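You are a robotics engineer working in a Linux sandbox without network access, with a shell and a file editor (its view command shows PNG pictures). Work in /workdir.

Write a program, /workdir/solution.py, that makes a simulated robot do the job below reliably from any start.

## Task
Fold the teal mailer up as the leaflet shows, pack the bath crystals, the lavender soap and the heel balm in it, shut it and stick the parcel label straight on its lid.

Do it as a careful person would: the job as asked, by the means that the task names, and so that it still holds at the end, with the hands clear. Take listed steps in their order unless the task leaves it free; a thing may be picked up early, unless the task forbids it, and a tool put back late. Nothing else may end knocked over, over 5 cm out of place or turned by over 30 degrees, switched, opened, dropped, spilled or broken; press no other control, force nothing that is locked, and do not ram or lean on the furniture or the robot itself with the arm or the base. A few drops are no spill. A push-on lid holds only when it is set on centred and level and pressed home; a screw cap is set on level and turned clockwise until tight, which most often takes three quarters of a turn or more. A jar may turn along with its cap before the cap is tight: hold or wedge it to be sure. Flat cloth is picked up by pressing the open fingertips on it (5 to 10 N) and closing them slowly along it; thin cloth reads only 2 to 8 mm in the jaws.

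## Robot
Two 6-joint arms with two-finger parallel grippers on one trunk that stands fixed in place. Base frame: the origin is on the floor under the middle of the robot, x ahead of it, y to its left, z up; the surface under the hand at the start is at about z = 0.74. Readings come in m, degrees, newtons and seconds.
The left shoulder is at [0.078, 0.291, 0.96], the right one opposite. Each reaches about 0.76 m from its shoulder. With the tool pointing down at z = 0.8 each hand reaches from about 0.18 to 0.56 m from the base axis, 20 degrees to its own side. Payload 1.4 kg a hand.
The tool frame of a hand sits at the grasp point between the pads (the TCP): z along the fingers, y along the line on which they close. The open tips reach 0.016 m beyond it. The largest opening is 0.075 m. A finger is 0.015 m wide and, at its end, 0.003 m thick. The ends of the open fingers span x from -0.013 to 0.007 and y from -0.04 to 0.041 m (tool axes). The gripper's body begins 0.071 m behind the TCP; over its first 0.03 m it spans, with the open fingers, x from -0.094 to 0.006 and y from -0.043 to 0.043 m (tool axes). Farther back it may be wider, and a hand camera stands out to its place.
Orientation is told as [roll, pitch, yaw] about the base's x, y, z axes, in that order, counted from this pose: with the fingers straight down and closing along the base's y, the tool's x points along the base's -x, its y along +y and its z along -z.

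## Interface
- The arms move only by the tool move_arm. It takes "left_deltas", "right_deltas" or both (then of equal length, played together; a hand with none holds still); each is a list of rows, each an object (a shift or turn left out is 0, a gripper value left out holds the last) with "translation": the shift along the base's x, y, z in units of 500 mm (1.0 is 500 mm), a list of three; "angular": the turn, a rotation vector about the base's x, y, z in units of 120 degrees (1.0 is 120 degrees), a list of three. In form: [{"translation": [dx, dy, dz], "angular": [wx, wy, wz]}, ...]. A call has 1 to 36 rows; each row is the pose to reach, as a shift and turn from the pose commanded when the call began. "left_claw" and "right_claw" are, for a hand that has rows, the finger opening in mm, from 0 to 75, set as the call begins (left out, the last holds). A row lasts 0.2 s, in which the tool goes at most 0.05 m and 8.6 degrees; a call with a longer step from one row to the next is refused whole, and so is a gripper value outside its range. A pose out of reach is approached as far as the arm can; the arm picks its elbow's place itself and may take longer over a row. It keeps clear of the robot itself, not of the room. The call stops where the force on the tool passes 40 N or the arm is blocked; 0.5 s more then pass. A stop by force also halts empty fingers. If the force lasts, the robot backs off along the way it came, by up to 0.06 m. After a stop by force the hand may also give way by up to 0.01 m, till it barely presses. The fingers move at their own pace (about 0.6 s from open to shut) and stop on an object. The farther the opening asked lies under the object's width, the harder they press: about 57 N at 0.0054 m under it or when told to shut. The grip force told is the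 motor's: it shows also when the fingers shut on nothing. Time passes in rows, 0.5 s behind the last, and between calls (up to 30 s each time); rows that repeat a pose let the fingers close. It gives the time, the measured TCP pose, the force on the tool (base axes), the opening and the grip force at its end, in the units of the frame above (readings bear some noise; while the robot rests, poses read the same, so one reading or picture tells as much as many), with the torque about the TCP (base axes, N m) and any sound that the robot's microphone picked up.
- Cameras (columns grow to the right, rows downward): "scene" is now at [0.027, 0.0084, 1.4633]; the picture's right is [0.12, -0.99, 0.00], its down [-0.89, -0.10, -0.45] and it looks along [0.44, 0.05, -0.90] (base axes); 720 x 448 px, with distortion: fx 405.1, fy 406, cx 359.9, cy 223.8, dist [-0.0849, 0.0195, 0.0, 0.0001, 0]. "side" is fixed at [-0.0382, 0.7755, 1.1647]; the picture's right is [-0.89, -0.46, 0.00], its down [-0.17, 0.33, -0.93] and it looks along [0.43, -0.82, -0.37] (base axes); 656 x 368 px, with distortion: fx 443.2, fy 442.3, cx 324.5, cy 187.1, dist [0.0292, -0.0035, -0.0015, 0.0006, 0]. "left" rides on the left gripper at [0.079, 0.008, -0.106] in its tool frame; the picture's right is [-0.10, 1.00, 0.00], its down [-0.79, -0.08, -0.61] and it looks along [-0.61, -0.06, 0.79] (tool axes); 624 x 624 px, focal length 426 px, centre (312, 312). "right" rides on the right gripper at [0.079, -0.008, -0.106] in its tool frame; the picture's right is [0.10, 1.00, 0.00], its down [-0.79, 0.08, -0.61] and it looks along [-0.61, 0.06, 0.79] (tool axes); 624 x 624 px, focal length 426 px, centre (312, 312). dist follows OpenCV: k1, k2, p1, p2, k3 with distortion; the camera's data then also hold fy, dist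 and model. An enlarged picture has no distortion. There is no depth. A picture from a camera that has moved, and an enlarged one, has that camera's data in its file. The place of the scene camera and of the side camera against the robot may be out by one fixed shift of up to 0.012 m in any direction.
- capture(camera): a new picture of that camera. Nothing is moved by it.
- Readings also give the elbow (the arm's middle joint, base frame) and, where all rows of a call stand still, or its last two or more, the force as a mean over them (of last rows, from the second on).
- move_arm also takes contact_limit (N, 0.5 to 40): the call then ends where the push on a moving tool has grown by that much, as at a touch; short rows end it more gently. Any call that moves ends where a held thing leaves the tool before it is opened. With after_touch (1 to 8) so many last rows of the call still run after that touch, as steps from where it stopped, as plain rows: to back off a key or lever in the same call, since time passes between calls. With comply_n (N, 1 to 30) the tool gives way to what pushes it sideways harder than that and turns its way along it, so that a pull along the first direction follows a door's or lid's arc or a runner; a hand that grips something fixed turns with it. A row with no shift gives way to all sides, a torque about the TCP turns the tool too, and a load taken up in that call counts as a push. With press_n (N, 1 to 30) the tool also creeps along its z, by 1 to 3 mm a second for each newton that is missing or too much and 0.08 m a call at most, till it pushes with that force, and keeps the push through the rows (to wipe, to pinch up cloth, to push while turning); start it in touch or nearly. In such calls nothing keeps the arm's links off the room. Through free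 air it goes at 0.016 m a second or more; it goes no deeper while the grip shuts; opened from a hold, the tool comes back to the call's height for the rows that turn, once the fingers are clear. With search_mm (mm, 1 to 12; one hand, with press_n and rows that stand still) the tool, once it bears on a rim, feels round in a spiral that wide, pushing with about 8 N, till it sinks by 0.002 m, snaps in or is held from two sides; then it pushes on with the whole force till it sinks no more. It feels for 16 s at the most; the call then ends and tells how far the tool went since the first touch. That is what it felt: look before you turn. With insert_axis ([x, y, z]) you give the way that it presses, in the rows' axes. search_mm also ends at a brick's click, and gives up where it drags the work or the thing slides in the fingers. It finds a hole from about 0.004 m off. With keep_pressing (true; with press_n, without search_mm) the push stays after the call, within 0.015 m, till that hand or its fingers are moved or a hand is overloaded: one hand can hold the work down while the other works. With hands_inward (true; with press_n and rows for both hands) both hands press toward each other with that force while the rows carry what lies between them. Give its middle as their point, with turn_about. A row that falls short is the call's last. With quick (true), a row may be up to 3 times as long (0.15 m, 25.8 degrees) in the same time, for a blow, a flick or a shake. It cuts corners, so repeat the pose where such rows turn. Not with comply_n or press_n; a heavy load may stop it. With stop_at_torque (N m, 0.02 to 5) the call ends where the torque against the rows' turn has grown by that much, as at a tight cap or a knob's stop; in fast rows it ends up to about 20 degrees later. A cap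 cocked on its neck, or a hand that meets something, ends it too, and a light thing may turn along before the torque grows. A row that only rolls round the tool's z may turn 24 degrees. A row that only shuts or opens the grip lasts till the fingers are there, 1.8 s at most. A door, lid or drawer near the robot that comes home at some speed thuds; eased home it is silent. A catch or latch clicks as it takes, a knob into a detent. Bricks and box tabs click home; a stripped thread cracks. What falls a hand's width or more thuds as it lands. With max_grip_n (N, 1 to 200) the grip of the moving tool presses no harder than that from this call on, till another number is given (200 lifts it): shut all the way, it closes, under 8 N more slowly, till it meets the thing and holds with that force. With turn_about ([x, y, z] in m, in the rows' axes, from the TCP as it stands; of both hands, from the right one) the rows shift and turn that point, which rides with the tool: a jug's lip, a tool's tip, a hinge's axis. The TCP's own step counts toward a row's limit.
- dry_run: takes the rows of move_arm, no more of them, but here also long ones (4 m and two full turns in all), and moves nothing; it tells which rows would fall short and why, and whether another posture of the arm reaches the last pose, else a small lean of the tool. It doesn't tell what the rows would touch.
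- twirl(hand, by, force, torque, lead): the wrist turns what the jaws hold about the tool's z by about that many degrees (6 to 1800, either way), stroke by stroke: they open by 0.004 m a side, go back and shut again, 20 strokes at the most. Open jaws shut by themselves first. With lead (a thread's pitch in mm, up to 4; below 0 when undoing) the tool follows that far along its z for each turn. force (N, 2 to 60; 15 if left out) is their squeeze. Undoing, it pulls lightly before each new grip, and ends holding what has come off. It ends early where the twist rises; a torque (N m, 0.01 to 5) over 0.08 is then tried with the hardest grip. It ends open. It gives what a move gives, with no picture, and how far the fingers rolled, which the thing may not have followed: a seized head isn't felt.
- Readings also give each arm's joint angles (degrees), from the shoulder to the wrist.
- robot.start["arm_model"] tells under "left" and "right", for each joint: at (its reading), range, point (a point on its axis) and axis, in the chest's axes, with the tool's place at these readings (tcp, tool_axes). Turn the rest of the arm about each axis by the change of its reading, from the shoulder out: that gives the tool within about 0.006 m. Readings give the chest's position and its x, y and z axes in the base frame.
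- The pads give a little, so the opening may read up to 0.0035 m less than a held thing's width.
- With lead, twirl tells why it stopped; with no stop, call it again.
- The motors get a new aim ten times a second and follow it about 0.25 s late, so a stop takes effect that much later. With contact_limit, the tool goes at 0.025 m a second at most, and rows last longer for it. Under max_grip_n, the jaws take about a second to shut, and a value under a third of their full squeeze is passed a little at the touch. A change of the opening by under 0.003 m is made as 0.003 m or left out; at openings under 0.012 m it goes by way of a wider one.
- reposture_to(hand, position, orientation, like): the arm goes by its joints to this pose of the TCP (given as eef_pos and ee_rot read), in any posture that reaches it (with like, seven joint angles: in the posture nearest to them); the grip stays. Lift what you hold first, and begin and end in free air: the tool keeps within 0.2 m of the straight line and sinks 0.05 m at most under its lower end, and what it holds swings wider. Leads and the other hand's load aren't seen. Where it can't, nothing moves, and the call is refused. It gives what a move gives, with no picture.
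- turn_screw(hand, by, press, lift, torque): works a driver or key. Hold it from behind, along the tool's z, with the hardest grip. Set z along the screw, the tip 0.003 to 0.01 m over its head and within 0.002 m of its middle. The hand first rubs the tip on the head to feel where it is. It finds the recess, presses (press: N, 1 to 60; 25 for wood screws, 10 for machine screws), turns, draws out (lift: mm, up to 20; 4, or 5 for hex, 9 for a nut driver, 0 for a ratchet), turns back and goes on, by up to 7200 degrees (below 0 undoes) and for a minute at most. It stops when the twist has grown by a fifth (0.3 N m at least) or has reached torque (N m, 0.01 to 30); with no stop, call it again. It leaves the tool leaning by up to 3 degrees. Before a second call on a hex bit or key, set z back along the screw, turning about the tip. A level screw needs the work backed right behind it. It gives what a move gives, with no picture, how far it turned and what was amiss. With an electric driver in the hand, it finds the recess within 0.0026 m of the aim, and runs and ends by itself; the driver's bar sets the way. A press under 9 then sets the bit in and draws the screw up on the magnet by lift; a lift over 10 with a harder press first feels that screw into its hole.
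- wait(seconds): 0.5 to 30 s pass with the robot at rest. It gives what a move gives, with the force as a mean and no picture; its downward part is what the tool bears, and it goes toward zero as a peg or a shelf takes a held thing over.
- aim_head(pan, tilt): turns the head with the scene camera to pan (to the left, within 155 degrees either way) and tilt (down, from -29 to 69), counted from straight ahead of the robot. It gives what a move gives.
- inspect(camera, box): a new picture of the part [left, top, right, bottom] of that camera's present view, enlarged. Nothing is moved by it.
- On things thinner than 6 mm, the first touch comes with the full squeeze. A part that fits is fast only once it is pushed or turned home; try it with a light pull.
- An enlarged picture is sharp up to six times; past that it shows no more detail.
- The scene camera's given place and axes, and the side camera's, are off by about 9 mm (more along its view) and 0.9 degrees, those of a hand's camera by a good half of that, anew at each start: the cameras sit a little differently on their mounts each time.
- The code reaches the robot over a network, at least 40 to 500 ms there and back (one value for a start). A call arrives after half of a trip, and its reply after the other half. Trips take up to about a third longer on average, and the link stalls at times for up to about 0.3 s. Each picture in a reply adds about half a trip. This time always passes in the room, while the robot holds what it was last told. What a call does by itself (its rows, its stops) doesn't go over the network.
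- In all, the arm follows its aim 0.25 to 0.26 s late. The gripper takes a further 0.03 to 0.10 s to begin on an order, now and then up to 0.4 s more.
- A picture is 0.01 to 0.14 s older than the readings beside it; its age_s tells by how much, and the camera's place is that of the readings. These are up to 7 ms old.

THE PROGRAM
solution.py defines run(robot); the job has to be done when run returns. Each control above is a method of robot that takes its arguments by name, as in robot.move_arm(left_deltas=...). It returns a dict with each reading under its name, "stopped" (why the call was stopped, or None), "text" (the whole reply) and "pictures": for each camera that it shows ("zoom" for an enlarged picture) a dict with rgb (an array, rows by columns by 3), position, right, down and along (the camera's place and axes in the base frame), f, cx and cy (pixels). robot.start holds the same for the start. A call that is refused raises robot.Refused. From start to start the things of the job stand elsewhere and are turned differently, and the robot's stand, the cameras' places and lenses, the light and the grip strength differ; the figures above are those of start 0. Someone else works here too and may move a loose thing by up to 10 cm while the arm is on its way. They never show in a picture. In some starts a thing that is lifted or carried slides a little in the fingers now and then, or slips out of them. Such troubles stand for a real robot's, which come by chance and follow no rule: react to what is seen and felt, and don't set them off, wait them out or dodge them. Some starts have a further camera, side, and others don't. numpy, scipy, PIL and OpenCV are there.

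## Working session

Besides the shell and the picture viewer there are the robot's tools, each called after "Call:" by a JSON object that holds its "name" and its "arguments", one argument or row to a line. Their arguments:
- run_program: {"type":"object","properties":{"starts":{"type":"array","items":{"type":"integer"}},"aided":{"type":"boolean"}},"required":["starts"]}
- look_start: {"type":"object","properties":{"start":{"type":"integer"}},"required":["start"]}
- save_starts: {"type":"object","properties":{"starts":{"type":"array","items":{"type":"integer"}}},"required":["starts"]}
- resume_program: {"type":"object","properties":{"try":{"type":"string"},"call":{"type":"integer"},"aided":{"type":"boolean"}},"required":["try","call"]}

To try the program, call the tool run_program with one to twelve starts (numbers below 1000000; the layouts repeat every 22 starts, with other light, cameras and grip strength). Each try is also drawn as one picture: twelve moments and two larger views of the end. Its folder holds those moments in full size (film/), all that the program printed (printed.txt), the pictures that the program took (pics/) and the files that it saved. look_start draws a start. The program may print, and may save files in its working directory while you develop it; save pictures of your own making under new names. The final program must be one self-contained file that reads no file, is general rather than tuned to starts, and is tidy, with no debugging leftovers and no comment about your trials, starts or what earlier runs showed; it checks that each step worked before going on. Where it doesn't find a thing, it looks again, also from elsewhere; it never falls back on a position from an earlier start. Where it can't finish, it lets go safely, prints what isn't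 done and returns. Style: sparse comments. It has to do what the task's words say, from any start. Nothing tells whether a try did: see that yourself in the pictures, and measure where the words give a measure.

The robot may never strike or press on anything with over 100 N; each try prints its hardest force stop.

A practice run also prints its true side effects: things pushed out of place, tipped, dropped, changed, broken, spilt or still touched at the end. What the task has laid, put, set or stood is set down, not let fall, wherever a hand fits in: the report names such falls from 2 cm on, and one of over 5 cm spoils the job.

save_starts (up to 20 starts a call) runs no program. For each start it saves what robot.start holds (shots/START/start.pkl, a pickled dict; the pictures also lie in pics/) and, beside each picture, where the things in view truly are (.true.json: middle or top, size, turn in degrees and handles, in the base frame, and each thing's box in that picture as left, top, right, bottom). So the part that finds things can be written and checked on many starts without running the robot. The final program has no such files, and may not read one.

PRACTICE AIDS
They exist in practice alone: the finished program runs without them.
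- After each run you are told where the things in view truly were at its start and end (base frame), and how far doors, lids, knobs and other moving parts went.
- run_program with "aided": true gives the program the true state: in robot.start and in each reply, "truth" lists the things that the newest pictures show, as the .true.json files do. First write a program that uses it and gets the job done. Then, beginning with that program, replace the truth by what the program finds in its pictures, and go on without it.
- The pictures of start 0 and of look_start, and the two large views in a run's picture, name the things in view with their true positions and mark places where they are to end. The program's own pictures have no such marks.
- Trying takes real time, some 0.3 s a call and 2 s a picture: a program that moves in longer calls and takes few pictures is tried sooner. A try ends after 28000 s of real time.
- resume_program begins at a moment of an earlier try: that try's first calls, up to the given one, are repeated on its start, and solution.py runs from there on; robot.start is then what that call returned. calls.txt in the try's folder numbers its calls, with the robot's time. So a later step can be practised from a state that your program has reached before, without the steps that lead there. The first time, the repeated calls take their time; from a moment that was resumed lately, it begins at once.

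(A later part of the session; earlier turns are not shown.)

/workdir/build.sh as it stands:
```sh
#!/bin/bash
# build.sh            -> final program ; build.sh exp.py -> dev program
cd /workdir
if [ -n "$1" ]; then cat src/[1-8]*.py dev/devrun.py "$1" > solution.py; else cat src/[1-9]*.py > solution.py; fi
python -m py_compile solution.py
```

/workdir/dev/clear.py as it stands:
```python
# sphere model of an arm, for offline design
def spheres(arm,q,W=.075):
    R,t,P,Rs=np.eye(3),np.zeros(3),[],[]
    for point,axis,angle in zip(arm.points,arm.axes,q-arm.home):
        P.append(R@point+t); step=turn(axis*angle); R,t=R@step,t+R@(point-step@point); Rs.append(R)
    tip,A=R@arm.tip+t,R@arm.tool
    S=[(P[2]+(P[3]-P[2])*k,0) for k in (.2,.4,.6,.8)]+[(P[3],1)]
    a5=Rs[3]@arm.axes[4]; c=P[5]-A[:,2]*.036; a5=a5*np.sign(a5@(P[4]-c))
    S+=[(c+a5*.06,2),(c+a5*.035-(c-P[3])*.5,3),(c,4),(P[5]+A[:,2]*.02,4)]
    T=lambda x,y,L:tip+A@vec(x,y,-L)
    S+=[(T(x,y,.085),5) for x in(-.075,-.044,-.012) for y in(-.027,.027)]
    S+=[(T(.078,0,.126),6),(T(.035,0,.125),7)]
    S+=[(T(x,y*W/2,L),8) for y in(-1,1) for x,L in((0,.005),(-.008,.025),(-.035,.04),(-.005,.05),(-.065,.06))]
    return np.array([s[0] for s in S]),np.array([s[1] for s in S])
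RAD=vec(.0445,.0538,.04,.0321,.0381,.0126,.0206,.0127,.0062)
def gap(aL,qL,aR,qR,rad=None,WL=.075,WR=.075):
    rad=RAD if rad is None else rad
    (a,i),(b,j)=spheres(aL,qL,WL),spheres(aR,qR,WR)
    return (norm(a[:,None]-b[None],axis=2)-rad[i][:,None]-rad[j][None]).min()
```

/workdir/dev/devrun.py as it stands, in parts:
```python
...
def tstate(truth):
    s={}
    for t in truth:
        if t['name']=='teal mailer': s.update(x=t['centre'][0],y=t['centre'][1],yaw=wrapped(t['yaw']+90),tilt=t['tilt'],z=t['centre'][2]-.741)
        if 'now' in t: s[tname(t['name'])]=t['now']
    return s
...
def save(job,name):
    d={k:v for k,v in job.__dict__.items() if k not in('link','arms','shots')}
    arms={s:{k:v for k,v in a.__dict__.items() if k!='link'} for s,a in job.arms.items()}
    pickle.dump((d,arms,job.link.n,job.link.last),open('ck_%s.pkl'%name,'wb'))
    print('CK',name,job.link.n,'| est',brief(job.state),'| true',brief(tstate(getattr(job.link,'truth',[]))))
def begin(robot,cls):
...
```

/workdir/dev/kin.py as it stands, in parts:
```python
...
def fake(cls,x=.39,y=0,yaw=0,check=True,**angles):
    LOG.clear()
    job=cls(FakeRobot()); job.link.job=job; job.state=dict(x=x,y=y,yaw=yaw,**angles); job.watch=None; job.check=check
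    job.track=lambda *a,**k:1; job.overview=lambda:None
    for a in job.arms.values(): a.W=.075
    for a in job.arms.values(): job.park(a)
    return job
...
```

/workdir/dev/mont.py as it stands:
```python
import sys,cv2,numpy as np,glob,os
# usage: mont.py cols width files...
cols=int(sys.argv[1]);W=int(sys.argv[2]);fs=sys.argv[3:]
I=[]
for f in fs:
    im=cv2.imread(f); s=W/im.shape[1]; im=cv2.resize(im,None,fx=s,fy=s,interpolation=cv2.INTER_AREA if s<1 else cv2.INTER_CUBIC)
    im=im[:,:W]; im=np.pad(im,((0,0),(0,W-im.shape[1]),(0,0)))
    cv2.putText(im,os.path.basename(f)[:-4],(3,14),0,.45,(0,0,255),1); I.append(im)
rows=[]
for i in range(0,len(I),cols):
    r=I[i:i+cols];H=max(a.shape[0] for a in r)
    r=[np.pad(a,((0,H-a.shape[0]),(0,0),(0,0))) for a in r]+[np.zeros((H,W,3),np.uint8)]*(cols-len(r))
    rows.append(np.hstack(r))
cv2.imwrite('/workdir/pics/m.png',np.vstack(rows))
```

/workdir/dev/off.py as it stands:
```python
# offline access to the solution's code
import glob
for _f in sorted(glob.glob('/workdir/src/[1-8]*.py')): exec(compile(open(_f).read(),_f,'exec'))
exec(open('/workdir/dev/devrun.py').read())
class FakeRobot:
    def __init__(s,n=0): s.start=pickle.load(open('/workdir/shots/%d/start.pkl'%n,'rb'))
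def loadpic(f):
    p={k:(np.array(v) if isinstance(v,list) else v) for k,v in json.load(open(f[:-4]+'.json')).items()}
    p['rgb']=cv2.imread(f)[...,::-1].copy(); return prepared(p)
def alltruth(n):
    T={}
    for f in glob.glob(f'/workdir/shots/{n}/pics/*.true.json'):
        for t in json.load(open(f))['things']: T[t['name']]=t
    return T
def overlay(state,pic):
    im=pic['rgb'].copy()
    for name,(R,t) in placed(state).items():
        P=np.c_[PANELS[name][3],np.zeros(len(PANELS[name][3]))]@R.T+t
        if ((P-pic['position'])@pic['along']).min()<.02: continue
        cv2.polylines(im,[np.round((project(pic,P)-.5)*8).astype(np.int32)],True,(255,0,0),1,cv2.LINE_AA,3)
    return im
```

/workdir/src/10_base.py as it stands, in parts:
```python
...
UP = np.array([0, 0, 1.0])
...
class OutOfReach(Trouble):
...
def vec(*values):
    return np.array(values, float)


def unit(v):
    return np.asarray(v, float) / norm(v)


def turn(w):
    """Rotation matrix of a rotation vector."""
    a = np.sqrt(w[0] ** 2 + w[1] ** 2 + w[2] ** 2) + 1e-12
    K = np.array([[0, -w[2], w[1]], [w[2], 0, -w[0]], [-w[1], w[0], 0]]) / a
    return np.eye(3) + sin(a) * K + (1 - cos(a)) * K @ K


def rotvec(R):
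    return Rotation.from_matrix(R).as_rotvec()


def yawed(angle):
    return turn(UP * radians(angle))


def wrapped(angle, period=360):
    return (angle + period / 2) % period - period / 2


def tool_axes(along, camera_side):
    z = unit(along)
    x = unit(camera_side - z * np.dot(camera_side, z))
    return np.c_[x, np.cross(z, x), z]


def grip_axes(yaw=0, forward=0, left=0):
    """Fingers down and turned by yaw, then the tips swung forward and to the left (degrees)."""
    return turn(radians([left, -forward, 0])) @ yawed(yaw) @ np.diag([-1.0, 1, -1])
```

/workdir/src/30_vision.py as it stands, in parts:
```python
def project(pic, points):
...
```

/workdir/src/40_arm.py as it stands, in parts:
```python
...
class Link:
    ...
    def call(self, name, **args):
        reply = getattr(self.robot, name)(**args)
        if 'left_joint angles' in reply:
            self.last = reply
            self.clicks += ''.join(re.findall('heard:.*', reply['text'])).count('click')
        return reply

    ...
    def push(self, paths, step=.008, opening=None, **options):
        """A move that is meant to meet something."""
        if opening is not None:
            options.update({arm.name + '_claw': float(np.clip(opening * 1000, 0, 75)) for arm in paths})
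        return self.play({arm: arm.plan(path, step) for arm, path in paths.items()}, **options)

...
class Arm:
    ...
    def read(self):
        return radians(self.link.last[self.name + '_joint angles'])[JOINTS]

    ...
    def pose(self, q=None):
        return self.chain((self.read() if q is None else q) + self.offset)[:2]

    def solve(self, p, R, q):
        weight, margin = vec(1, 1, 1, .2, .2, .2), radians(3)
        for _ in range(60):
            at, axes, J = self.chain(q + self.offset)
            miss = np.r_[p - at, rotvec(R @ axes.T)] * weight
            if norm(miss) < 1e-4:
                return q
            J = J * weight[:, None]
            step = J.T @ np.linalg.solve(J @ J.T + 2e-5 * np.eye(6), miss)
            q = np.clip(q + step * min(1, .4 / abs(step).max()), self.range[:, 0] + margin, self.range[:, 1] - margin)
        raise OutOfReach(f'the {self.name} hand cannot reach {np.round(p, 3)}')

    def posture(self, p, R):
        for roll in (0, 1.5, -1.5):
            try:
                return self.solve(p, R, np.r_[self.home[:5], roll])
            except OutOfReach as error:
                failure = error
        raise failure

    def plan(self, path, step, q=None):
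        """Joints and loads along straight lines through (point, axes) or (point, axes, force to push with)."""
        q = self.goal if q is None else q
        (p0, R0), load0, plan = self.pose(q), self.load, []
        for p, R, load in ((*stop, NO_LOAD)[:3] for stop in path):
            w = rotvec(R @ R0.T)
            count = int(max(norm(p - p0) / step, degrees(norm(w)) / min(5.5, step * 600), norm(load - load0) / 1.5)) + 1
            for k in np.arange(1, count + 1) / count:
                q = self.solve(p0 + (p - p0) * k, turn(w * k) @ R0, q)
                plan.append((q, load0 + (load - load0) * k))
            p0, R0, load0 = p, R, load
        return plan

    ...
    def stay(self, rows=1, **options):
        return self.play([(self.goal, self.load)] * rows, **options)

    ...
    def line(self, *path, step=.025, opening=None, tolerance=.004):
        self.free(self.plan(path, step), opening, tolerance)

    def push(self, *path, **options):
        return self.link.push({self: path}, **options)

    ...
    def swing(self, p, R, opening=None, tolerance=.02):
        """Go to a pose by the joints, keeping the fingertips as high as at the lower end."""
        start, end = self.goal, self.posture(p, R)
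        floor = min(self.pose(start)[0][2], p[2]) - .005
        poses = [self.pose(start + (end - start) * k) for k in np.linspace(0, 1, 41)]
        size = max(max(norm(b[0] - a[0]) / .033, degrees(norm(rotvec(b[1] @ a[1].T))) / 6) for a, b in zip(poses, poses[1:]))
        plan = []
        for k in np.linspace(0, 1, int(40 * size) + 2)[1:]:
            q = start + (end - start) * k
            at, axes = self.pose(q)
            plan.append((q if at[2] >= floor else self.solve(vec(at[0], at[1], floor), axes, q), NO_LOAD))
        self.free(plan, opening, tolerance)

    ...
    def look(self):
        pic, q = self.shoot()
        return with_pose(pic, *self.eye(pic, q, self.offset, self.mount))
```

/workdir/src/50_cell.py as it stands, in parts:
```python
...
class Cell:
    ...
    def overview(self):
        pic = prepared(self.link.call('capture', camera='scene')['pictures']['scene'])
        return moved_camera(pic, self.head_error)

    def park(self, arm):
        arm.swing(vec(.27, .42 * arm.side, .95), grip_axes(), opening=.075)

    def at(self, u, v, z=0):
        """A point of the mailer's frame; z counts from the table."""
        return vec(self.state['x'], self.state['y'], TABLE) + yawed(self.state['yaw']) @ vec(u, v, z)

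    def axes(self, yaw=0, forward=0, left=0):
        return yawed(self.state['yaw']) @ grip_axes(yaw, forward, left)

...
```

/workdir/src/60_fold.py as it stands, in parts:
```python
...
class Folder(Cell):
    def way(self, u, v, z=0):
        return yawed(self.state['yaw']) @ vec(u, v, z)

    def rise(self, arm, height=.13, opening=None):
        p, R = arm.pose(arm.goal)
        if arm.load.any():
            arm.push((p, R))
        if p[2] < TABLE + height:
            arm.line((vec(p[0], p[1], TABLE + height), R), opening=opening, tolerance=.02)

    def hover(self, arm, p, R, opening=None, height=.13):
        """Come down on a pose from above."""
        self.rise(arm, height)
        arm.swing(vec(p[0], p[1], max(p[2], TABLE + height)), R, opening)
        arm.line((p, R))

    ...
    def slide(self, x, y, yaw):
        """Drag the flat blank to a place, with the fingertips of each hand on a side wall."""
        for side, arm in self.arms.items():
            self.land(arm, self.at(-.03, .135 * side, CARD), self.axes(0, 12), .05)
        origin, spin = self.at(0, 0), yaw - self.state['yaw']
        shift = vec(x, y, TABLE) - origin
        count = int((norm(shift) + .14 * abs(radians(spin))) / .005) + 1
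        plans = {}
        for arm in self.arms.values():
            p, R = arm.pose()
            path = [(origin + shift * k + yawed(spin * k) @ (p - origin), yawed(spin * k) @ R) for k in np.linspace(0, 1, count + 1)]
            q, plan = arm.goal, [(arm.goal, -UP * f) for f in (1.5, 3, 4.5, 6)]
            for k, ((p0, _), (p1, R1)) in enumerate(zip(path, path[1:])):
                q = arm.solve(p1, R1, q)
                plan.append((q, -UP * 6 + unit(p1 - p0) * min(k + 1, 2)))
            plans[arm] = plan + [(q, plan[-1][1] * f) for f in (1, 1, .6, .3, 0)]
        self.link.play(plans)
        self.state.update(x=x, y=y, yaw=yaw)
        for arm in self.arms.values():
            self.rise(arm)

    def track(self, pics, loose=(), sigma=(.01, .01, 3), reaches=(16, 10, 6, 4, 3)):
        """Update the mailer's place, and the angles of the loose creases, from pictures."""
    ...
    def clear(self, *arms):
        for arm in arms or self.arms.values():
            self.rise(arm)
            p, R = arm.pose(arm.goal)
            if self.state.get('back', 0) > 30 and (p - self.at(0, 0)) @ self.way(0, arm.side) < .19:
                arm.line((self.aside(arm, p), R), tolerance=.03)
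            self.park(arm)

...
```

```bash
cd /workdir; cat > dev/ik.py <<'EOF'
def aik(arm,p,Rr):
    """analytic IK (deg), no limits"""
    P,A=arm.points,arm.axes
    W0=P[5]+A[5]*((P[4]-P[5])@A[5]); W=p+Rr@arm.tool.T@(W0-arm.tip)
    def ang(axis,a,b):
        a=a-axis*(a@axis); b=b-axis*(b@axis); return np.arctan2(axis@np.cross(a,b),a@b)
    d1=ang(A[0],W0-P[0],W-P[0]); T1=turn(A[0]*d1)
    Wl=T1.T@(W-P[0])+P[0]; D=T1.T@Rr@arm.tool.T
    z=D@A[5]; n=A[1]
    e=unit(np.cross(n,z)); e=e*np.sign(np.cross(n,A[5])@A[4])
    s=ang(n,A[4],e); T=turn(n*s)
    d5=ang(A[4],A[5],T.T@z); T5=T@turn(A[4]*d5)
    x=np.cross(A[5],A[4]); d6=ang(A[5],x,T5.T@D@x)
    Q=Wl-T@(W0-P[3]); flat=lambda v:v-n*(v@n)
    a,b,c=flat(P[2]-P[1]),flat(P[3]-P[2]),flat(Q-P[1])
    k=(c@c-a@a-b@b)/(2*norm(a)*norm(b))
    if abs(k)>1: return None
    d3=np.sign(ang(n,a,b))*np.arccos(k)-ang(n,a,b)
    d2=ang(n,a+turn(n*d3)@b,c)
    d=np.array([d1,d2*(A[1]@n),d3*(A[2]@n),(s-d2-d3)*(A[3]@n),d5,d6])
    return wrapped(degrees(arm.home+d))
def margin(arm,p,Rr):
    q=aik(arm,p,Rr)
    if q is None: return -99,2
    m=np.minimum(q-degrees(arm.range[:,0]),degrees(arm.range[:,1])-q)
    return m.min(),m.argmin()
EOF
cat > dev/t.py <<'EOF'
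exec(open('/workdir/dev/kin.py').read()); exec(open('/workdir/dev/ik.py').read())
job=fake(Shutter,.38,0,0,check=False); R=job.arms[-1]
p,Rr=vec(.4,-.2,.8),grip_axes(30,20,10); print(aik(R,p,Rr),degrees(R.posture(p,Rr)))
def pinch_axes(yaw,pitch,delta,cam):
    F=yawed(yaw)@turn(vec(0,radians(pitch),0))@yawed(delta)
    return tool_axes(F[:,0],F[:,1]*cam)
labs=[]
for n in range(20):
    t=alltruth(n)['parcel label']; labs.append((vec(*t['centre']),t['yaw']+90))
def ok(p,Rr):
    m,j=margin(R,p,Rr); c=p+Rr@vec(.078,0,-.126)
    return '123456'[j] if m<6 else 'g' if (c[0]<.19 and c[2]<.872) else '.'
for cam in (1,-1):
  for pitch in (10,20,30,40):
    for delta in (-20,0,20,40):
        s=''.join(str(ok(c+yawed(a)@vec(-.04,-.02*(delta>10),0),pinch_axes(a,pitch,delta,cam))) for c,a in labs)
        pl=' '.join(''.join(str(ok(vec(x-.04,y-.018-.02*(delta>10),.81),pinch_axes(0,pitch,delta,cam))) for x in (.33,.36,.39,.42)) for y in (-.05,0,.08))
        print(cam,pitch,delta,s,pl)
EOF
python3 dev/t.py
```

```text
[ 15.963   17.8091 124.5583  15.6253  85.9866 -13.261 ] [ 15.9629  17.809  124.5595  15.6208  85.9866 -13.2608]
1 10 -20 ..44.4646..44464446. 6666 6666 6666
1 10 0 4444.444..4.444.4..4 6444 6644 666.
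1 10 20 4..4.4444.4..44...44 4444 4444 4444
1 10 40 4...344.434.4443.344 4444 4444 4444
1 20 -20 6..4.4646.6.4.6.4.6. 6666 6666 6666
1 20 0 4..4.4..6.....6...6. 6666 6666 6666
1 20 20 4....44.4.4..44..... 4444 4444 66..
1 20 40 4...3.4.43....43.3.. 4444 4444 4444
1 30 -20 6.....6.6.6..66...6. 6666 6666 6666
1 30 0 ......6.6.....6...6. 6666 6666 6666
1 30 20 ........6........... 444. 666. 6666
1 30 40 ....3....3.....3.3.. 4444 4444 44..
1 40 -20 6.....6.6.6..66...66 6666 6666 6666
1 40 0 6.....6.6.....6...6. 6666 6666 6666
1 40 20 ........6.........6. 33.. 6666 6666
1 40 40 ....3....3.....3.3.. 44.. 44.. 6666
-1 10 -20 ..44.4.4.4..4..444.. gg.. gg.. 44..
-1 10 0 4.44.4.4..4.44.44... g... g... g...
-1 10 20 4444.444464.644.46.4 4444 4444 ....
-1 10 40 4...644.434.64466444 4444 4444 4444
-1 20 -20 ............4...4... gg.. gg.. 4g..
-1 20 0 ...4.4.4.6..4...46.. g... g... g...
-1 20 20 4...64...6..6..6.6.. 4444 .... ....
-1 20 40 4..66446464.644666.. 4444 4444 4444
-1 30 -20 .................... .... .... ....
-1 30 0 .........6.......6.. .... .... ....
-1 30 20 ....6....6..6..6.6.. .... .... ....
-1 30 40 ..666..6.6.66..666.. 4444 444. ....
-1 40 -20 .........6.......6.. .... .... ....
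-1 40 0 .........6..6..6.6.. .... .... ....
-1 40 20 ....6....6..6..6.6.. .... .... ....
-1 40 40 ..663..6.6.66..666.. 33.. .... ....
```

```bash
cd /workdir; python3 - <<'EOF'
s=open('src/40_arm.py').read()
a=s.index("    def solve(self, p, R, q):"); b=s.index("    def plan(self")
s=s[:a]+'''    def solve(self, p, R):
        """The readings at which the fingertips have this pose."""
        P, A, n = self.points, self.axes, self.axes[1]
        home = P[5] + A[5] * ((P[4] - P[5]) @ A[5])
        wrist = p + R @ self.tool.T @ (home - self.tip) - P[0]
        swing = angle_about(A[0], home - P[0], wrist)
        back = turn(-A[0] * swing)
        hand = back @ R @ self.tool.T
        pitch = angle_about(n, np.cross(n, A[5]), np.cross(n, hand @ A[5]))
        hand = turn(-n * pitch) @ hand
        yaw = angle_about(A[4], A[5], hand @ A[5])
        roll = angle_about(A[5], A[4], turn(-A[4] * yaw) @ hand @ A[4])
        upper, fore, both = (v - n * (v @ n) for v in (
            P[2] - P[1], P[3] - P[2], back @ wrist + P[0] - turn(n * pitch) @ (home - P[3]) - P[1]))
        bend = (both @ both - upper @ upper - fore @ fore) / (2 * norm(upper) * norm(fore))
        elbow = np.arccos(np.clip(bend, -1, 1)) - angle_about(n, upper, fore)
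        shoulder = angle_about(n, upper + turn(n * elbow) @ fore, both)
        q = wrapped(self.home + (swing, shoulder, elbow, pitch - shoulder - elbow, yaw, roll) - self.offset, 2 * np.pi)
        if abs(bend) > .999 or self.spare(q) < 3:
            raise OutOfReach(f'the {self.name} hand cannot reach {np.round(p, 3)}')
        return q

    def spare(self, q):
        return degrees(np.minimum(q - self.range[:, 0], self.range[:, 1] - q).min())

    def reaches(self, *poses, spare=6):
        try:
            return all(self.spare(self.solve(p, R)) > spare for p, R, *_ in poses)
        except OutOfReach:
            return False

'''+s[b:]
s=s.replace("q = self.solve(p0 + (p - p0) * k, turn(w * k) @ R0, q)\n                plan.append((q, load0 + (load - load0) * k))","plan.append((self.solve(p0 + (p - p0) * k, turn(w * k) @ R0), load0 + (load - load0) * k))")
s=s.replace("def plan(self, path, step, q=None):","def plan(self, path, step):").replace("        q = self.goal if q is None else q\n        (p0, R0), load0, plan = self.pose(q), self.load, []","        (p0, R0), load0, plan = self.pose(self.goal), self.load, []")
s=s.replace("self.posture(p, R)","self.solve(p, R)").replace("self.solve(vec(at[0], at[1], floor), axes, q)","self.solve(vec(at[0], at[1], floor), axes)")
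open('src/40_arm.py','w').write(s)
s=open('src/60_fold.py').read()
s=s.replace("q = arm.solve(p1, R1, q)","q = arm.solve(p1, R1)")
open('src/60_fold.py','w').write(s)
s=open('src/10_base.py').read()
s=s.replace("def yawed(angle):",'''def angle_about(axis, a, b):
    return np.arctan2(axis @ np.cross(a, b), a @ b - (a @ axis) * (b @ axis))


def yawed(angle):''')
open('src/10_base.py','w').write(s)
EOF
grep -n "posture\|solve(" src/*.py dev/kin.py | grep -v linalg
cat > dev/t.py <<'EOF'
exec(open('/workdir/dev/kin.py').read())
job=fake(Shutter,.38,0,0,check=False)
rng=np.random.default_rng(0)
for a in job.arms.values():
    a.offset=rng.normal(0,.04,6); worst=0; fails=0
    for k in range(500):
        q=rng.uniform(radians([-60,-20,40,-80,10,-110]),radians([100,80,160,80,170,110]))
        p,R=a.pose(q)
        try:
            q2=a.solve(p,R); p2,R2=a.pose(q2); worst=max(worst,norm(p-p2)+.1*norm(rotvec(R@R2.T)))
        except OutOfReach: fails+=1
    print(worst,fails)
EOF
python3 dev/t.py
cat > dev/e.py <<'EOF'
RESUME='071_start0/ck_shut.pkl'
ONLY=[]
def lab(job):
    print([ (t['centre'],t['yaw'],t['tilt'],t['size'],t['foot_top_z'],{k:v for k,v in t.items() if k not in('name','centre','yaw','tilt','size','foot_top_z','box')}) for t in job.link.truth if t['name']=='parcel label'])
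def zs(job,P,half=60):
    pic=pickle.load(open('/workdir/shots/0/start.pkl','rb'))['pictures']['side']
    u=project(pic,P); job.link.call('inspect',camera='side',box=[max(0,int(u[0]-half)),max(0,int(u[1]-half*.7)),int(u[0]+half),int(u[1]+half*.7)]); lab(job)
def pinch_axes(yaw,pitch,delta):
    F=yawed(yaw)@turn(vec(0,radians(pitch),0))@yawed(delta)
    return tool_axes(F[:,0],-F[:,1])
def run(robot):
    job=begin(robot,Shutter); L,R=job.arms[1],job.arms[-1]
    c,a=vec(.506,-.308,.815),-27
    F=yawed(a); A=pinch_axes(a,28,0); p=c+F@vec(-.040,0,0)
    job.verbose=True
    job.hover(R,p+F@vec(-.035,0,0),A,.026,.16)
    R.line((p,A),tolerance=.002)
    zs(job,c); R.look()
    R.stay(3,opening=0,max_grip_n=15)
    zs(job,c)
    R.push((p+F@vec(.002,0,.02),A),(p+F@vec(.008,0,.04),A),step=.004)
    zs(job,c)
    R.push((p+F@vec(.016,0,.06),A),(p+F@vec(.02,0,.09),A),step=.004)
    zs(job,c+UP*.04)
    R.line((p+F@vec(-.02,0,.12),A))
    zs(job,c+UP*.06); R.look()
    save(job,'label')
EOF
./build.sh dev/e.py
```

```text
src/40_arm.py:109:    def solve(self, p, R):
src/40_arm.py:136:            return all(self.spare(self.solve(p, R)) > spare for p, R, *_ in poses)
src/40_arm.py:147:                plan.append((self.solve(p0 + (p - p0) * k, turn(w * k) @ R0), load0 + (load - load0) * k))
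src/40_arm.py:226:        start, end = self.goal, self.solve(p, R)
src/40_arm.py:234:            plan.append((q if at[2] >= floor else self.solve(vec(at[0], at[1], floor), axes), NO_LOAD))
src/60_fold.py:48:                q = arm.solve(p1, R1)
3.709570121480421e-05 1
5.995332410331378e-05 0
```

Call:
{"name": "resume_program", "arguments": {
  "try": "071_start0",
  "call": 535,
  "aided": true
}}

```text
start 0: the program ran to its end; ended at 1308 s after 14 calls; force stops 0; side effects: gift label is still touched; picture: runs/073_start0/film.png
truly, at the start (base frame, m): teal mailer middle [0.345, 0.034, 0.741], turned -94.0 degrees; bath crystals middle [0.48, 0.276, 0.748], turned -140.0 degrees; teal mailer inside top [0.349, 0.034, 0.743], turned -94.0 degrees; lavender soap middle [0.407, 0.4, 0.748], turned 60.0 degrees; heel balm middle [0.299, -0.25, 0.748], turned -10.0 degrees; parcel label middle [0.506, -0.308, 0.815], turned -117.0 degrees; teal mailer right front ear middle [0.249, -0.081, 0.741], turned to -0.0 degrees (shut 90.0, open 0.0); teal mailer right outer wall middle [0.338, -0.096, 0.741], turned to -0.0 degrees (shut 90.0, open 0.0); teal mailer right wall top middle [0.335, -0.13, 0.741], turned to 0.0 degrees (shut 90.0, open 0.0); teal mailer front wall middle [0.255, 0.04, 0.741], turned to 0.0 degrees (shut 90.0, open 0.0); teal mailer left front ear middle [0.264, 0.161, 0.741], turned to -0.0 degrees (shut 90.0, open 0.0); teal mailer left outer wall middle [0.353, 0.164, 0.741], turned to -0.0 degrees (shut 90.0, open 0.0); teal mailer right inner wall middle [0.333, -0.165, 0.741], turned to 0.0 degrees (shut 90.0, open 0.0); teal mailer left wall top middle [0.356, 0.199, 0.741], turned to 0.0 degrees (shut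 90.0, open 0.0); teal mailer left inner wall middle [0.358, 0.233, 0.741], turned to 0.0 degrees (shut 90.0, open 0.0); teal mailer right back ear middle [0.427, -0.092, 0.741], turned to 0.0 degrees (shut 90.0, open 0.0)
truly, at the end (base frame, m): bath crystals middle [0.48, 0.276, 0.748], turned -140.0 degrees; lavender soap middle [0.407, 0.4, 0.748], turned 60.0 degrees; heel balm middle [0.299, -0.25, 0.748], turned -10.0 degrees; parcel label middle [0.481, -0.296, 0.913], turned -117.0 degrees; label feeder middle [0.536, -0.323, 0.777], turned -117.0 degrees; teal mailer right wall top middle [0.321, -0.069, 0.805], turned to 88.7 degrees (shut 90.0, open 0.0); teal mailer right outer wall middle [0.321, -0.072, 0.773], turned to 89.6 degrees (shut 90.0, open 0.0); teal mailer right inner wall middle [0.321, -0.065, 0.774], turned to 90.7 degrees (shut 90.0, open 0.0); teal mailer left wall top middle [0.323, 0.121, 0.805], turned to 79.4 degrees (shut 90.0, open 0.0); teal mailer back wall middle [0.38, 0.026, 0.773], turned to 90.9 degrees (shut 90.0, open 0.0); teal mailer left outer wall middle [0.323, 0.125, 0.773], turned to 89.7 degrees (shut 90.0, open 0.0); teal mailer lid middle [0.323, 0.026, 0.802], turned to 91.4 degrees (shut 90.0, open 0.0); teal mailer left inner wall middle [0.323, 0.118, 0.775], turned to 99.9 degrees (shut 90.0, open 0.0); teal mailer front wall middle [0.263, 0.027, 0.773], turned to 89.3 degrees (shut 90.0, open 0.0)
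truly, parts that move: teal mailer right front ear turns from 90 (shut) to 0 (open) degrees: -0 at the start, -0 to -0 on the way, -0 at the end; teal mailer right outer wall turns from 90 (shut) to 0 (open) degrees: -0 at the start, -0 to 89.6 on the way, 89.6 at the end; teal mailer right wall top turns from 90 (shut) to 0 (open) degrees: 0 at the start, 0 to 88.7 on the way, 88.7 at the end; teal mailer front wall turns from 90 (shut) to 0 (open) degrees: 0 at the start, 0 to 89.3 on the way, 89.3 at the end; teal mailer left front ear turns from 90 (shut) to 0 (open) degrees: -0 at the start, -0 to -0 on the way, -0 at the end; teal mailer left outer wall turns from 90 (shut) to 0 (open) degrees: -0 at the start, -0 to 89.7 on the way, 89.7 at the end; teal mailer right inner wall turns from 90 (shut) to 0 (open) degrees: 0 at the start, 0 to 90.7 on the way, 90.7 at the end; teal mailer left wall top turns from 90 (shut) to 0 (open) degrees: 0 at the start, 0 to 79.4 on the way, 79.4 at the end
536 r 116,-299,160 at 115,-301,157 F-1,-1,2 w27.1  (322,26,0.0) 
537 r 116,-299,75 at 115,-301,74 F-0,0,1 w27.1  (322,26,0.0) 
538 r 147,-315,75 at 148,-315,76 F-2,-0,1 w27.1  (322,26,0.0) 
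[([0.506, -0.308, 0.815], -117.0, 0, [0.076, 0.1, 0.0], [0.814, 0.816], {})]
541 r 147,-315,75 at 150,-314,76 F-2,0,1 w12.8  () 
[([0.506, -0.308, 0.818], -117.0, 0, [0.076, 0.1, 0.0], [0.815, 0.82], {})]
543 r 155,-318,115 at 155,-317,116 F-1,-0,-2 w0.2  () 
[([0.507, -0.309, 0.839], -117.0, 30, [0.076, 0.1, 0.0], [0.815, 0.863], {})]
545 r 165,-324,165 at 166,-323,166 F-1,0,-0 w0.2  () 
[([0.515, -0.312, 0.885], -117.0, 37, [0.076, 0.1, 0.0], [0.856, 0.914], {})]
547 r 130,-306,195 at 132,-305,195 F0,-0,-1 w0.2  () 
[([0.481, -0.296, 0.913], -117.0, 38, [0.076, 0.1, 0.0], [0.884, 0.943], {})]
CK label 549 | est (323,25,0.0)  | true ()
```

```bash
cd /workdir; python3 dev/mont.py 3 430 $(ls runs/073_start0/pics/*.png | tail -7)
```

```text
(no output)
```

View /workdir/pics/m.png

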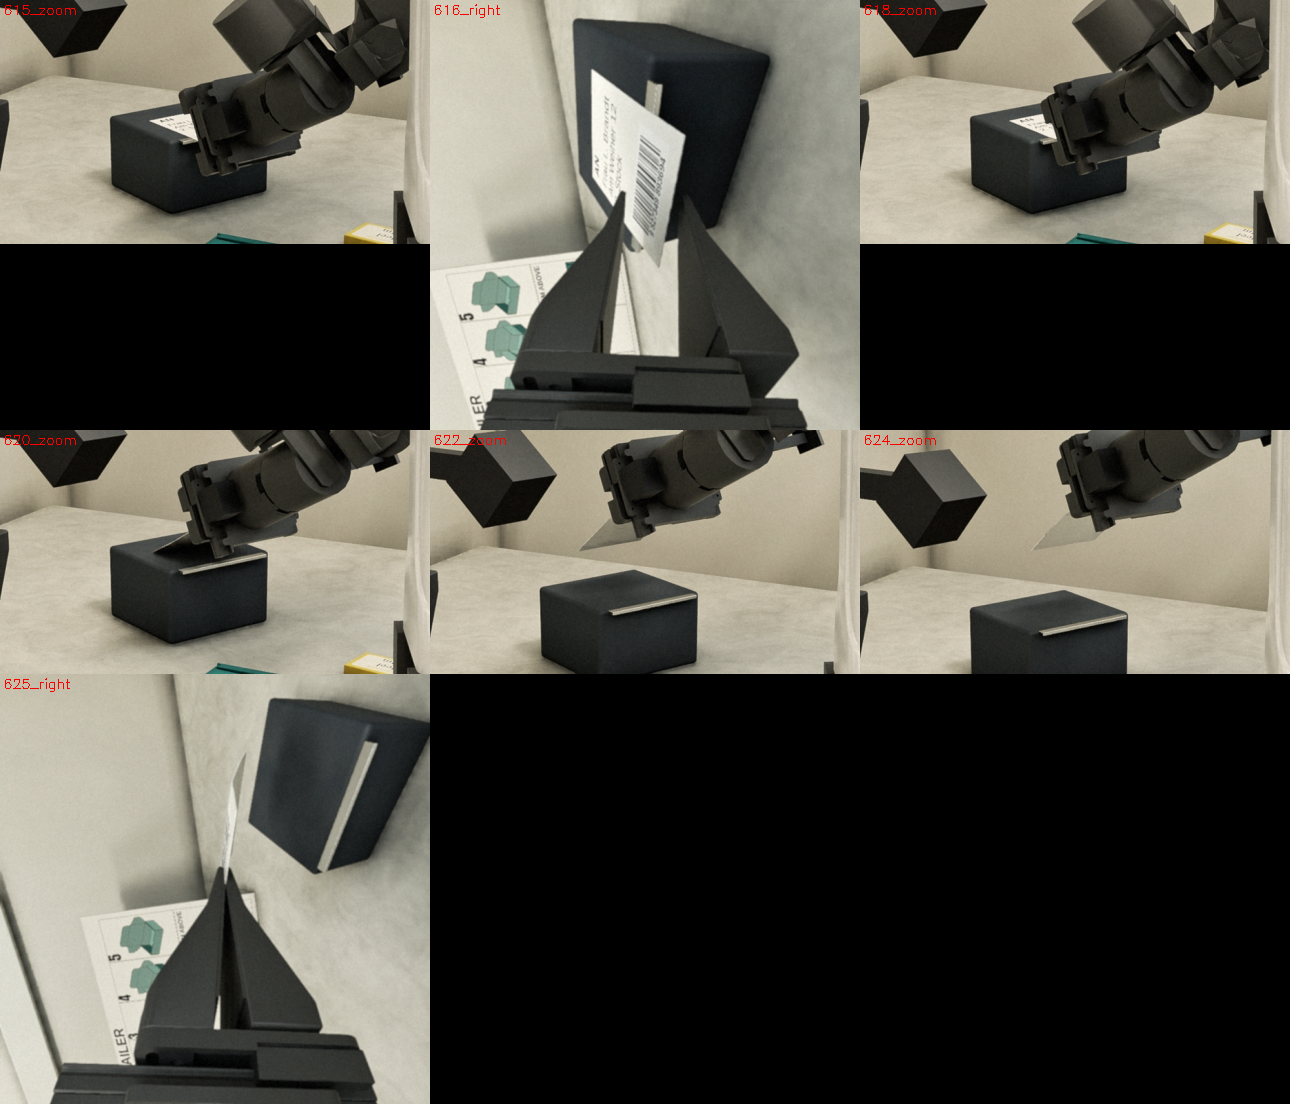

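```bash
cd /workdir
python3 - <<'EOF'
s=open('dev/e.py').read()
s=s.replace("071_start0/ck_shut.pkl","073_start0/ck_label.pkl")
a=s.index("    c,a=vec(.506")
s=s[:a]+'''    job.state.update(x=.322,y=.026,yaw=0)
    A=pinch_axes(0,28,0); top=.0655; v=-.017
    job.verbose=True
    at=lambda u,z:job.at(u,v,top+z)
    R.line((at(-.021,.075),A),tolerance=.002)
    c=job.at(0,0,.08)
    zs(job,c,90); job.overview()
    R.push((at(-.021,.05),A),step=.004)
    zs(job,c,90)
    R.push(*[(at(.052-.089*cos(a),.089*sin(a)),A) for a in radians([28,20,12,6,2])],step=.004)
    zs(job,c,90)
    p=at(-.037,.003); y=A[:,1]*np.sign(A[2,1])
    R.push((p+y*.008,A),opening=.016,step=.003); R.stay(2)
    zs(job,c,90)
    R.push((p+y*.008+job.way(-.016,0,0),A),(p+y*.008+job.way(-.03,0,.005),A),step=.003)
    zs(job,c,90)
    job.rise(R,.15); job.park(R)
    zs(job,c,90); job.overview(); lab(job)
    save(job,'laid')
'''
open('dev/e.py','w').write(s)
EOF
./build.sh dev/e.py
```

```text
(no output)
```

Call:
{"name": "resume_program", "arguments": {
  "try": "073_start0",
  "call": 549,
  "aided": true
}}

```text
start 0: the program ran to its end; ended at 1330 s after 17 calls; force stops 0; side effects: none; picture: runs/074_start0/film.png
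truly, at the start (base frame, m): teal mailer middle [0.345, 0.034, 0.741], turned -94.0 degrees; bath crystals middle [0.48, 0.276, 0.748], turned -140.0 degrees; teal mailer inside top [0.349, 0.034, 0.743], turned -94.0 degrees; lavender soap middle [0.407, 0.4, 0.748], turned 60.0 degrees; heel balm middle [0.299, -0.25, 0.748], turned -10.0 degrees; parcel label middle [0.506, -0.308, 0.815], turned -117.0 degrees; teal mailer right front ear middle [0.249, -0.081, 0.741], turned to -0.0 degrees (shut 90.0, open 0.0); teal mailer right outer wall middle [0.338, -0.096, 0.741], turned to -0.0 degrees (shut 90.0, open 0.0); teal mailer right wall top middle [0.335, -0.13, 0.741], turned to 0.0 degrees (shut 90.0, open 0.0); teal mailer front wall middle [0.255, 0.04, 0.741], turned to 0.0 degrees (shut 90.0, open 0.0); teal mailer left front ear middle [0.264, 0.161, 0.741], turned to -0.0 degrees (shut 90.0, open 0.0); teal mailer left outer wall middle [0.353, 0.164, 0.741], turned to -0.0 degrees (shut 90.0, open 0.0); teal mailer right inner wall middle [0.333, -0.165, 0.741], turned to 0.0 degrees (shut 90.0, open 0.0); teal mailer left wall top middle [0.356, 0.199, 0.741], turned to 0.0 degrees (shut 90.0, open 0.0); teal mailer left inner wall middle [0.358, 0.233, 0.741], turned to 0.0 degrees (shut 90.0, open 0.0); teal mailer right back ear middle [0.427, -0.092, 0.741], turned to 0.0 degrees (shut 90.0, open 0.0)
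truly, at the end (base frame, m): teal mailer middle [0.276, 0.022, 0.741], turned -115.0 degrees; bath crystals middle [0.48, 0.276, 0.748], turned -140.0 degrees; lavender soap middle [0.407, 0.4, 0.748], turned 60.0 degrees; heel balm middle [0.299, -0.25, 0.748], turned -10.0 degrees; parcel label middle [0.262, -0.38, 0.919], turned 87.0 degrees; label feeder middle [0.536, -0.323, 0.777], turned -117.0 degrees; teal mailer left wall top middle [0.316, 0.109, 0.805], turned to 79.4 degrees (shut 90.0, open 0.0); teal mailer left front ear middle [0.285, 0.123, 0.772], turned to 89.5 degrees (shut 90.0, open 0.0); teal mailer left outer wall middle [0.317, 0.112, 0.773], turned to 89.7 degrees (shut 90.0, open 0.0); teal mailer left inner wall middle [0.314, 0.105, 0.775], turned to 99.9 degrees (shut 90.0, open 0.0); teal mailer left lid wing middle [0.312, 0.1, 0.78], turned to 92.5 degrees (shut 90.0, open 0.0); teal mailer right wall top middle [0.236, -0.064, 0.805], turned to 88.7 degrees (shut 90.0, open 0.0); teal mailer right outer wall middle [0.234, -0.067, 0.773], turned to 89.6 degrees (shut 90.0, open 0.0); teal mailer right inner wall middle [0.237, -0.061, 0.774], turned to 90.7 degrees (shut 90.0, open 0.0); teal mailer right lid wing middle [0.24, -0.057, 0.779], turned to 89.1 degrees (shut 90.0, open 0.0); teal mailer front wall middle [0.222, 0.047, 0.773], turned to 89.4 degrees (shut 90.0, open 0.0)
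truly, parts that move: teal mailer right front ear turns from 90 (shut) to 0 (open) degrees: -0 at the start, -0 to -0 on the way, -0 at the end; teal mailer right outer wall turns from 90 (shut) to 0 (open) degrees: -0 at the start, -0 to 89.6 on the way, 89.6 at the end; teal mailer right wall top turns from 90 (shut) to 0 (open) degrees: 0 at the start, 0 to 88.7 on the way, 88.7 at the end; teal mailer front wall turns from 90 (shut) to 0 (open) degrees: 0 at the start, 0 to 89.4 on the way, 89.4 at the end; teal mailer left front ear turns from 90 (shut) to 0 (open) degrees: -0 at the start, -0 to 89.5 on the way, 89.5 at the end; teal mailer left outer wall turns from 90 (shut) to 0 (open) degrees: -0 at the start, -0 to 89.7 on the way, 89.7 at the end; teal mailer right inner wall turns from 90 (shut) to 0 (open) degrees: 0 at the start, 0 to 90.7 on the way, 90.7 at the end; teal mailer left wall top turns from 90 (shut) to 0 (open) degrees: 0 at the start, 0 to 79.4 on the way, 79.4 at the end
550 r -21,-17,140 at -23,-17,139 F0,-1,0 w0.2  () 
551 r -21,-17,140 at -22,-17,140 F-0,2,-0 w0.2  () 
[([0.329, 0.007, 0.856], -90.0, 38, [0.076, 0.1, 0.0], [0.826, 0.886], {})]
554 r -21,-17,115 at -21,-16,115 F0,-2,1 w0.2  (322,26,0.0) 
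[([0.331, 0.009, 0.833], -90.0, 35, [0.076, 0.1, 0.0], [0.806, 0.861], {})]
556 r -37,-17,69 at -34,-16,87 F-0,0,1 w0.2  (322,26,0.0)  right hand out of reach, approached as far as the arm can: row 11 (row 11: the arm would meet the robot's body; short by 0.004 m and 0.0 degrees)
[([0.326, 0.008, 0.819], -90.0, 14, [0.076, 0.1, 0.0], [0.806, 0.832], {})]
558 r -33,-17,76 at -34,-16,87 F1,-0,1 w16.3  (321,26,-1.0)  right hand out of reach, approached as far as the arm can: row 1 (row 1: the arm would meet the robot's body; short by 0.008 m and 1.0 degrees)
559 r -34,-16,87 at -34,-16,87 F1,-0,0 w16.3  (321,26,-1.0) 
[([0.322, 0.008, 0.815], -91.0, 4, [0.076, 0.1, 0.0], [0.805, 0.825], {})]
561 r -63,-17,81 at -34,-16,86 F0,1,1 w16.3  (321,26,-1.0)  right hand out of reach, approached as far as the arm can: row 1 (row 1: the arm would meet the robot's body; short by 0.006 m and 1.0 degrees)
[([0.322, 0.008, 0.815], -91.0, 4, [0.076, 0.1, 0.0], [0.805, 0.825], {})]
563 r -34,-16,150 at -35,-19,145 F0,0,-1 w16.3  (289,10,-19.0 tilt8) 
564 r -52,-446,210 at -53,-446,210 F0,0,-0 w75.0  (276,22,-25.0) 
[([0.263, -0.379, 0.919], 86.0, 92, [0.076, 0.1, 0.0], [0.86, 0.977], {})]
[([0.262, -0.38, 0.919], 87.0, 90, [0.076, 0.1, 0.0], [0.861, 0.976], {})]
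CK laid 566 | est (322,26,0.0)  | true (276,22,-25.0)
```

```bash
cd /workdir
python3 - <<'EOF'
s=open('dev/e.py').read()
a=s.index("    job.state.update(x=.322")
s=s[:a]+'''    job.state.update(x=.322,y=.026,yaw=0)
    A=pinch_axes(0,24,0); top=.0655; v=-.017
    B=job.axes(-90,0,-25)
    job.hover(L,job.at(0,0,top+.01),B,.06)
    L.push((job.at(0,0,top),B,-UP*5))
    L.push((job.at(.03,0,top),B,-UP*5+vec(1.3,0,0)),(job.at(.06,0,top),B,-UP*5+vec(1.3,0,0)))
    job.rise(L); job.park(L)
    job.overview(); t=tstate(job.link.truth); job.state.update({k:t[k] for k in('x','y','yaw')}); print(job.state)
    A=pinch_axes(job.state['yaw'],24,0); B=job.axes(-90,0,-25)
    job.verbose=True
    at=lambda u,z,dv=0:job.at(u,v+dv,top+z)
    R.line((at(-.024,.075),A),tolerance=.002)
    c=job.at(0,0,.08)
    R.push((at(-.024,.046),A),*[(at(.052-.089*cos(a),.089*sin(a)),A) for a in radians([26,20,12,6,2.5])],step=.004)
    zs(job,c,90)
    job.hover(L,at(.018,.012),B,.05)
    L.push((at(.018,0),B,-UP*10)); L.stay(3)
    zs(job,c,90)
    L.push((at(.018,.01),B),(at(.005,.01),B),(at(.005,0),B,-UP*14)); L.stay(2)
    save(job,'held')
    p=at(-.037,.004); y=A[:,1]*np.sign(A[2,1])
    R.push((p+y*.008,A),opening=.016,step=.003); R.stay(3)
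    zs(job,c,90)
    R.push((p+y*.008+job.way(-.016,0,0),A),step=.003)
    zs(job,c,90)
    R.push((p+y*.008+job.way(-.035,0,.003),A),step=.003)
    zs(job,c,90)
    job.rise(R,.15); job.park(R)
    zs(job,c,90); job.clear(L); zs(job,c,90); job.overview(); lab(job)
    save(job,'laid')
'''
open('dev/e.py','w').write(s)
EOF
./build.sh dev/e.py
```

```text
(no output)
```

Call:
{"name": "resume_program", "arguments": {
  "try": "073_start0",
  "call": 549,
  "aided": true
}}

```text
start 0: the program crashed; ended at 1325 s after 8 calls; force stops 0; side effects: gift label is still touched; picture: runs/075_start0/film.png
truly, at the start (base frame, m): teal mailer middle [0.345, 0.034, 0.741], turned -94.0 degrees; bath crystals middle [0.48, 0.276, 0.748], turned -140.0 degrees; teal mailer inside top [0.349, 0.034, 0.743], turned -94.0 degrees; lavender soap middle [0.407, 0.4, 0.748], turned 60.0 degrees; heel balm middle [0.299, -0.25, 0.748], turned -10.0 degrees; parcel label middle [0.506, -0.308, 0.815], turned -117.0 degrees; teal mailer right front ear middle [0.249, -0.081, 0.741], turned to -0.0 degrees (shut 90.0, open 0.0); teal mailer right outer wall middle [0.338, -0.096, 0.741], turned to -0.0 degrees (shut 90.0, open 0.0); teal mailer right wall top middle [0.335, -0.13, 0.741], turned to 0.0 degrees (shut 90.0, open 0.0); teal mailer front wall middle [0.255, 0.04, 0.741], turned to 0.0 degrees (shut 90.0, open 0.0); teal mailer left front ear middle [0.264, 0.161, 0.741], turned to -0.0 degrees (shut 90.0, open 0.0); teal mailer left outer wall middle [0.353, 0.164, 0.741], turned to -0.0 degrees (shut 90.0, open 0.0); teal mailer right inner wall middle [0.333, -0.165, 0.741], turned to 0.0 degrees (shut 90.0, open 0.0); teal mailer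 left wall top middle [0.356, 0.199, 0.741], turned to 0.0 degrees (shut 90.0, open 0.0); teal mailer left inner wall middle [0.358, 0.233, 0.741], turned to 0.0 degrees (shut 90.0, open 0.0); teal mailer right back ear middle [0.427, -0.092, 0.741], turned to 0.0 degrees (shut 90.0, open 0.0)
truly, at the end (base frame, m): bath crystals middle [0.48, 0.276, 0.748], turned -140.0 degrees; lavender soap middle [0.407, 0.4, 0.748], turned 60.0 degrees; heel balm middle [0.299, -0.25, 0.748], turned -10.0 degrees; parcel label middle [0.48, -0.296, 0.913], turned -117.0 degrees; label feeder middle [0.536, -0.323, 0.777], turned -117.0 degrees; teal mailer right wall top middle [0.382, -0.076, 0.805], turned to 88.7 degrees (shut 90.0, open 0.0); teal mailer right outer wall middle [0.382, -0.079, 0.773], turned to 89.6 degrees (shut 90.0, open 0.0); teal mailer right inner wall middle [0.382, -0.072, 0.774], turned to 90.7 degrees (shut 90.0, open 0.0); teal mailer lid middle [0.384, 0.019, 0.802], turned to 91.5 degrees (shut 90.0, open 0.0); teal mailer back wall middle [0.442, 0.018, 0.773], turned to 90.8 degrees (shut 90.0, open 0.0); teal mailer left wall top middle [0.385, 0.114, 0.805], turned to 79.4 degrees (shut 90.0, open 0.0); teal mailer front wall middle [0.324, 0.02, 0.773], turned to 89.4 degrees (shut 90.0, open 0.0); teal mailer left outer wall middle [0.385, 0.118, 0.773], turned to 89.7 degrees (shut 90.0, open 0.0); teal mailer left inner wall middle [0.385, 0.11, 0.775], turned to 99.9 degrees (shut 90.0, open 0.0)
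truly, parts that move: teal mailer right front ear turns from 90 (shut) to 0 (open) degrees: -0 at the start, -0 to -0 on the way, -0 at the end; teal mailer right outer wall turns from 90 (shut) to 0 (open) degrees: -0 at the start, -0 to 89.6 on the way, 89.6 at the end; teal mailer right wall top turns from 90 (shut) to 0 (open) degrees: 0 at the start, 0 to 88.7 on the way, 88.7 at the end; teal mailer front wall turns from 90 (shut) to 0 (open) degrees: 0 at the start, 0 to 89.4 on the way, 89.4 at the end; teal mailer left front ear turns from 90 (shut) to 0 (open) degrees: -0 at the start, -0 to -0 on the way, -0 at the end; teal mailer left outer wall turns from 90 (shut) to 0 (open) degrees: -0 at the start, -0 to 89.7 on the way, 89.7 at the end; teal mailer right inner wall turns from 90 (shut) to 0 (open) degrees: 0 at the start, 0 to 90.7 on the way, 90.7 at the end; teal mailer left wall top turns from 90 (shut) to 0 (open) degrees: 0 at the start, 0 to 79.4 on the way, 79.4 at the end
Traceback (most recent call last):
  File "solution.py", line 1040, in run
    job.overview(); t=tstate(job.link.truth); job.state.update({k:t[k] for k in('x','y','yaw')}); print(job.state)
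                                                                  ~^^^
KeyError: 'x'
```

```bash
cd /workdir; python3 - <<'EOF'
s=open('dev/e.py').read()
s=s.replace("job.overview(); t=tstate(job.link.truth); job.state.update({k:t[k] for k in('x','y','yaw')}); print(job.state)","job.state.update(x=.382,lid=91,tuck=88); job.track([job.overview()])")
open('dev/e.py','w').write(s)
EOF
./build.sh dev/e.py
```

```text
(no output)
```

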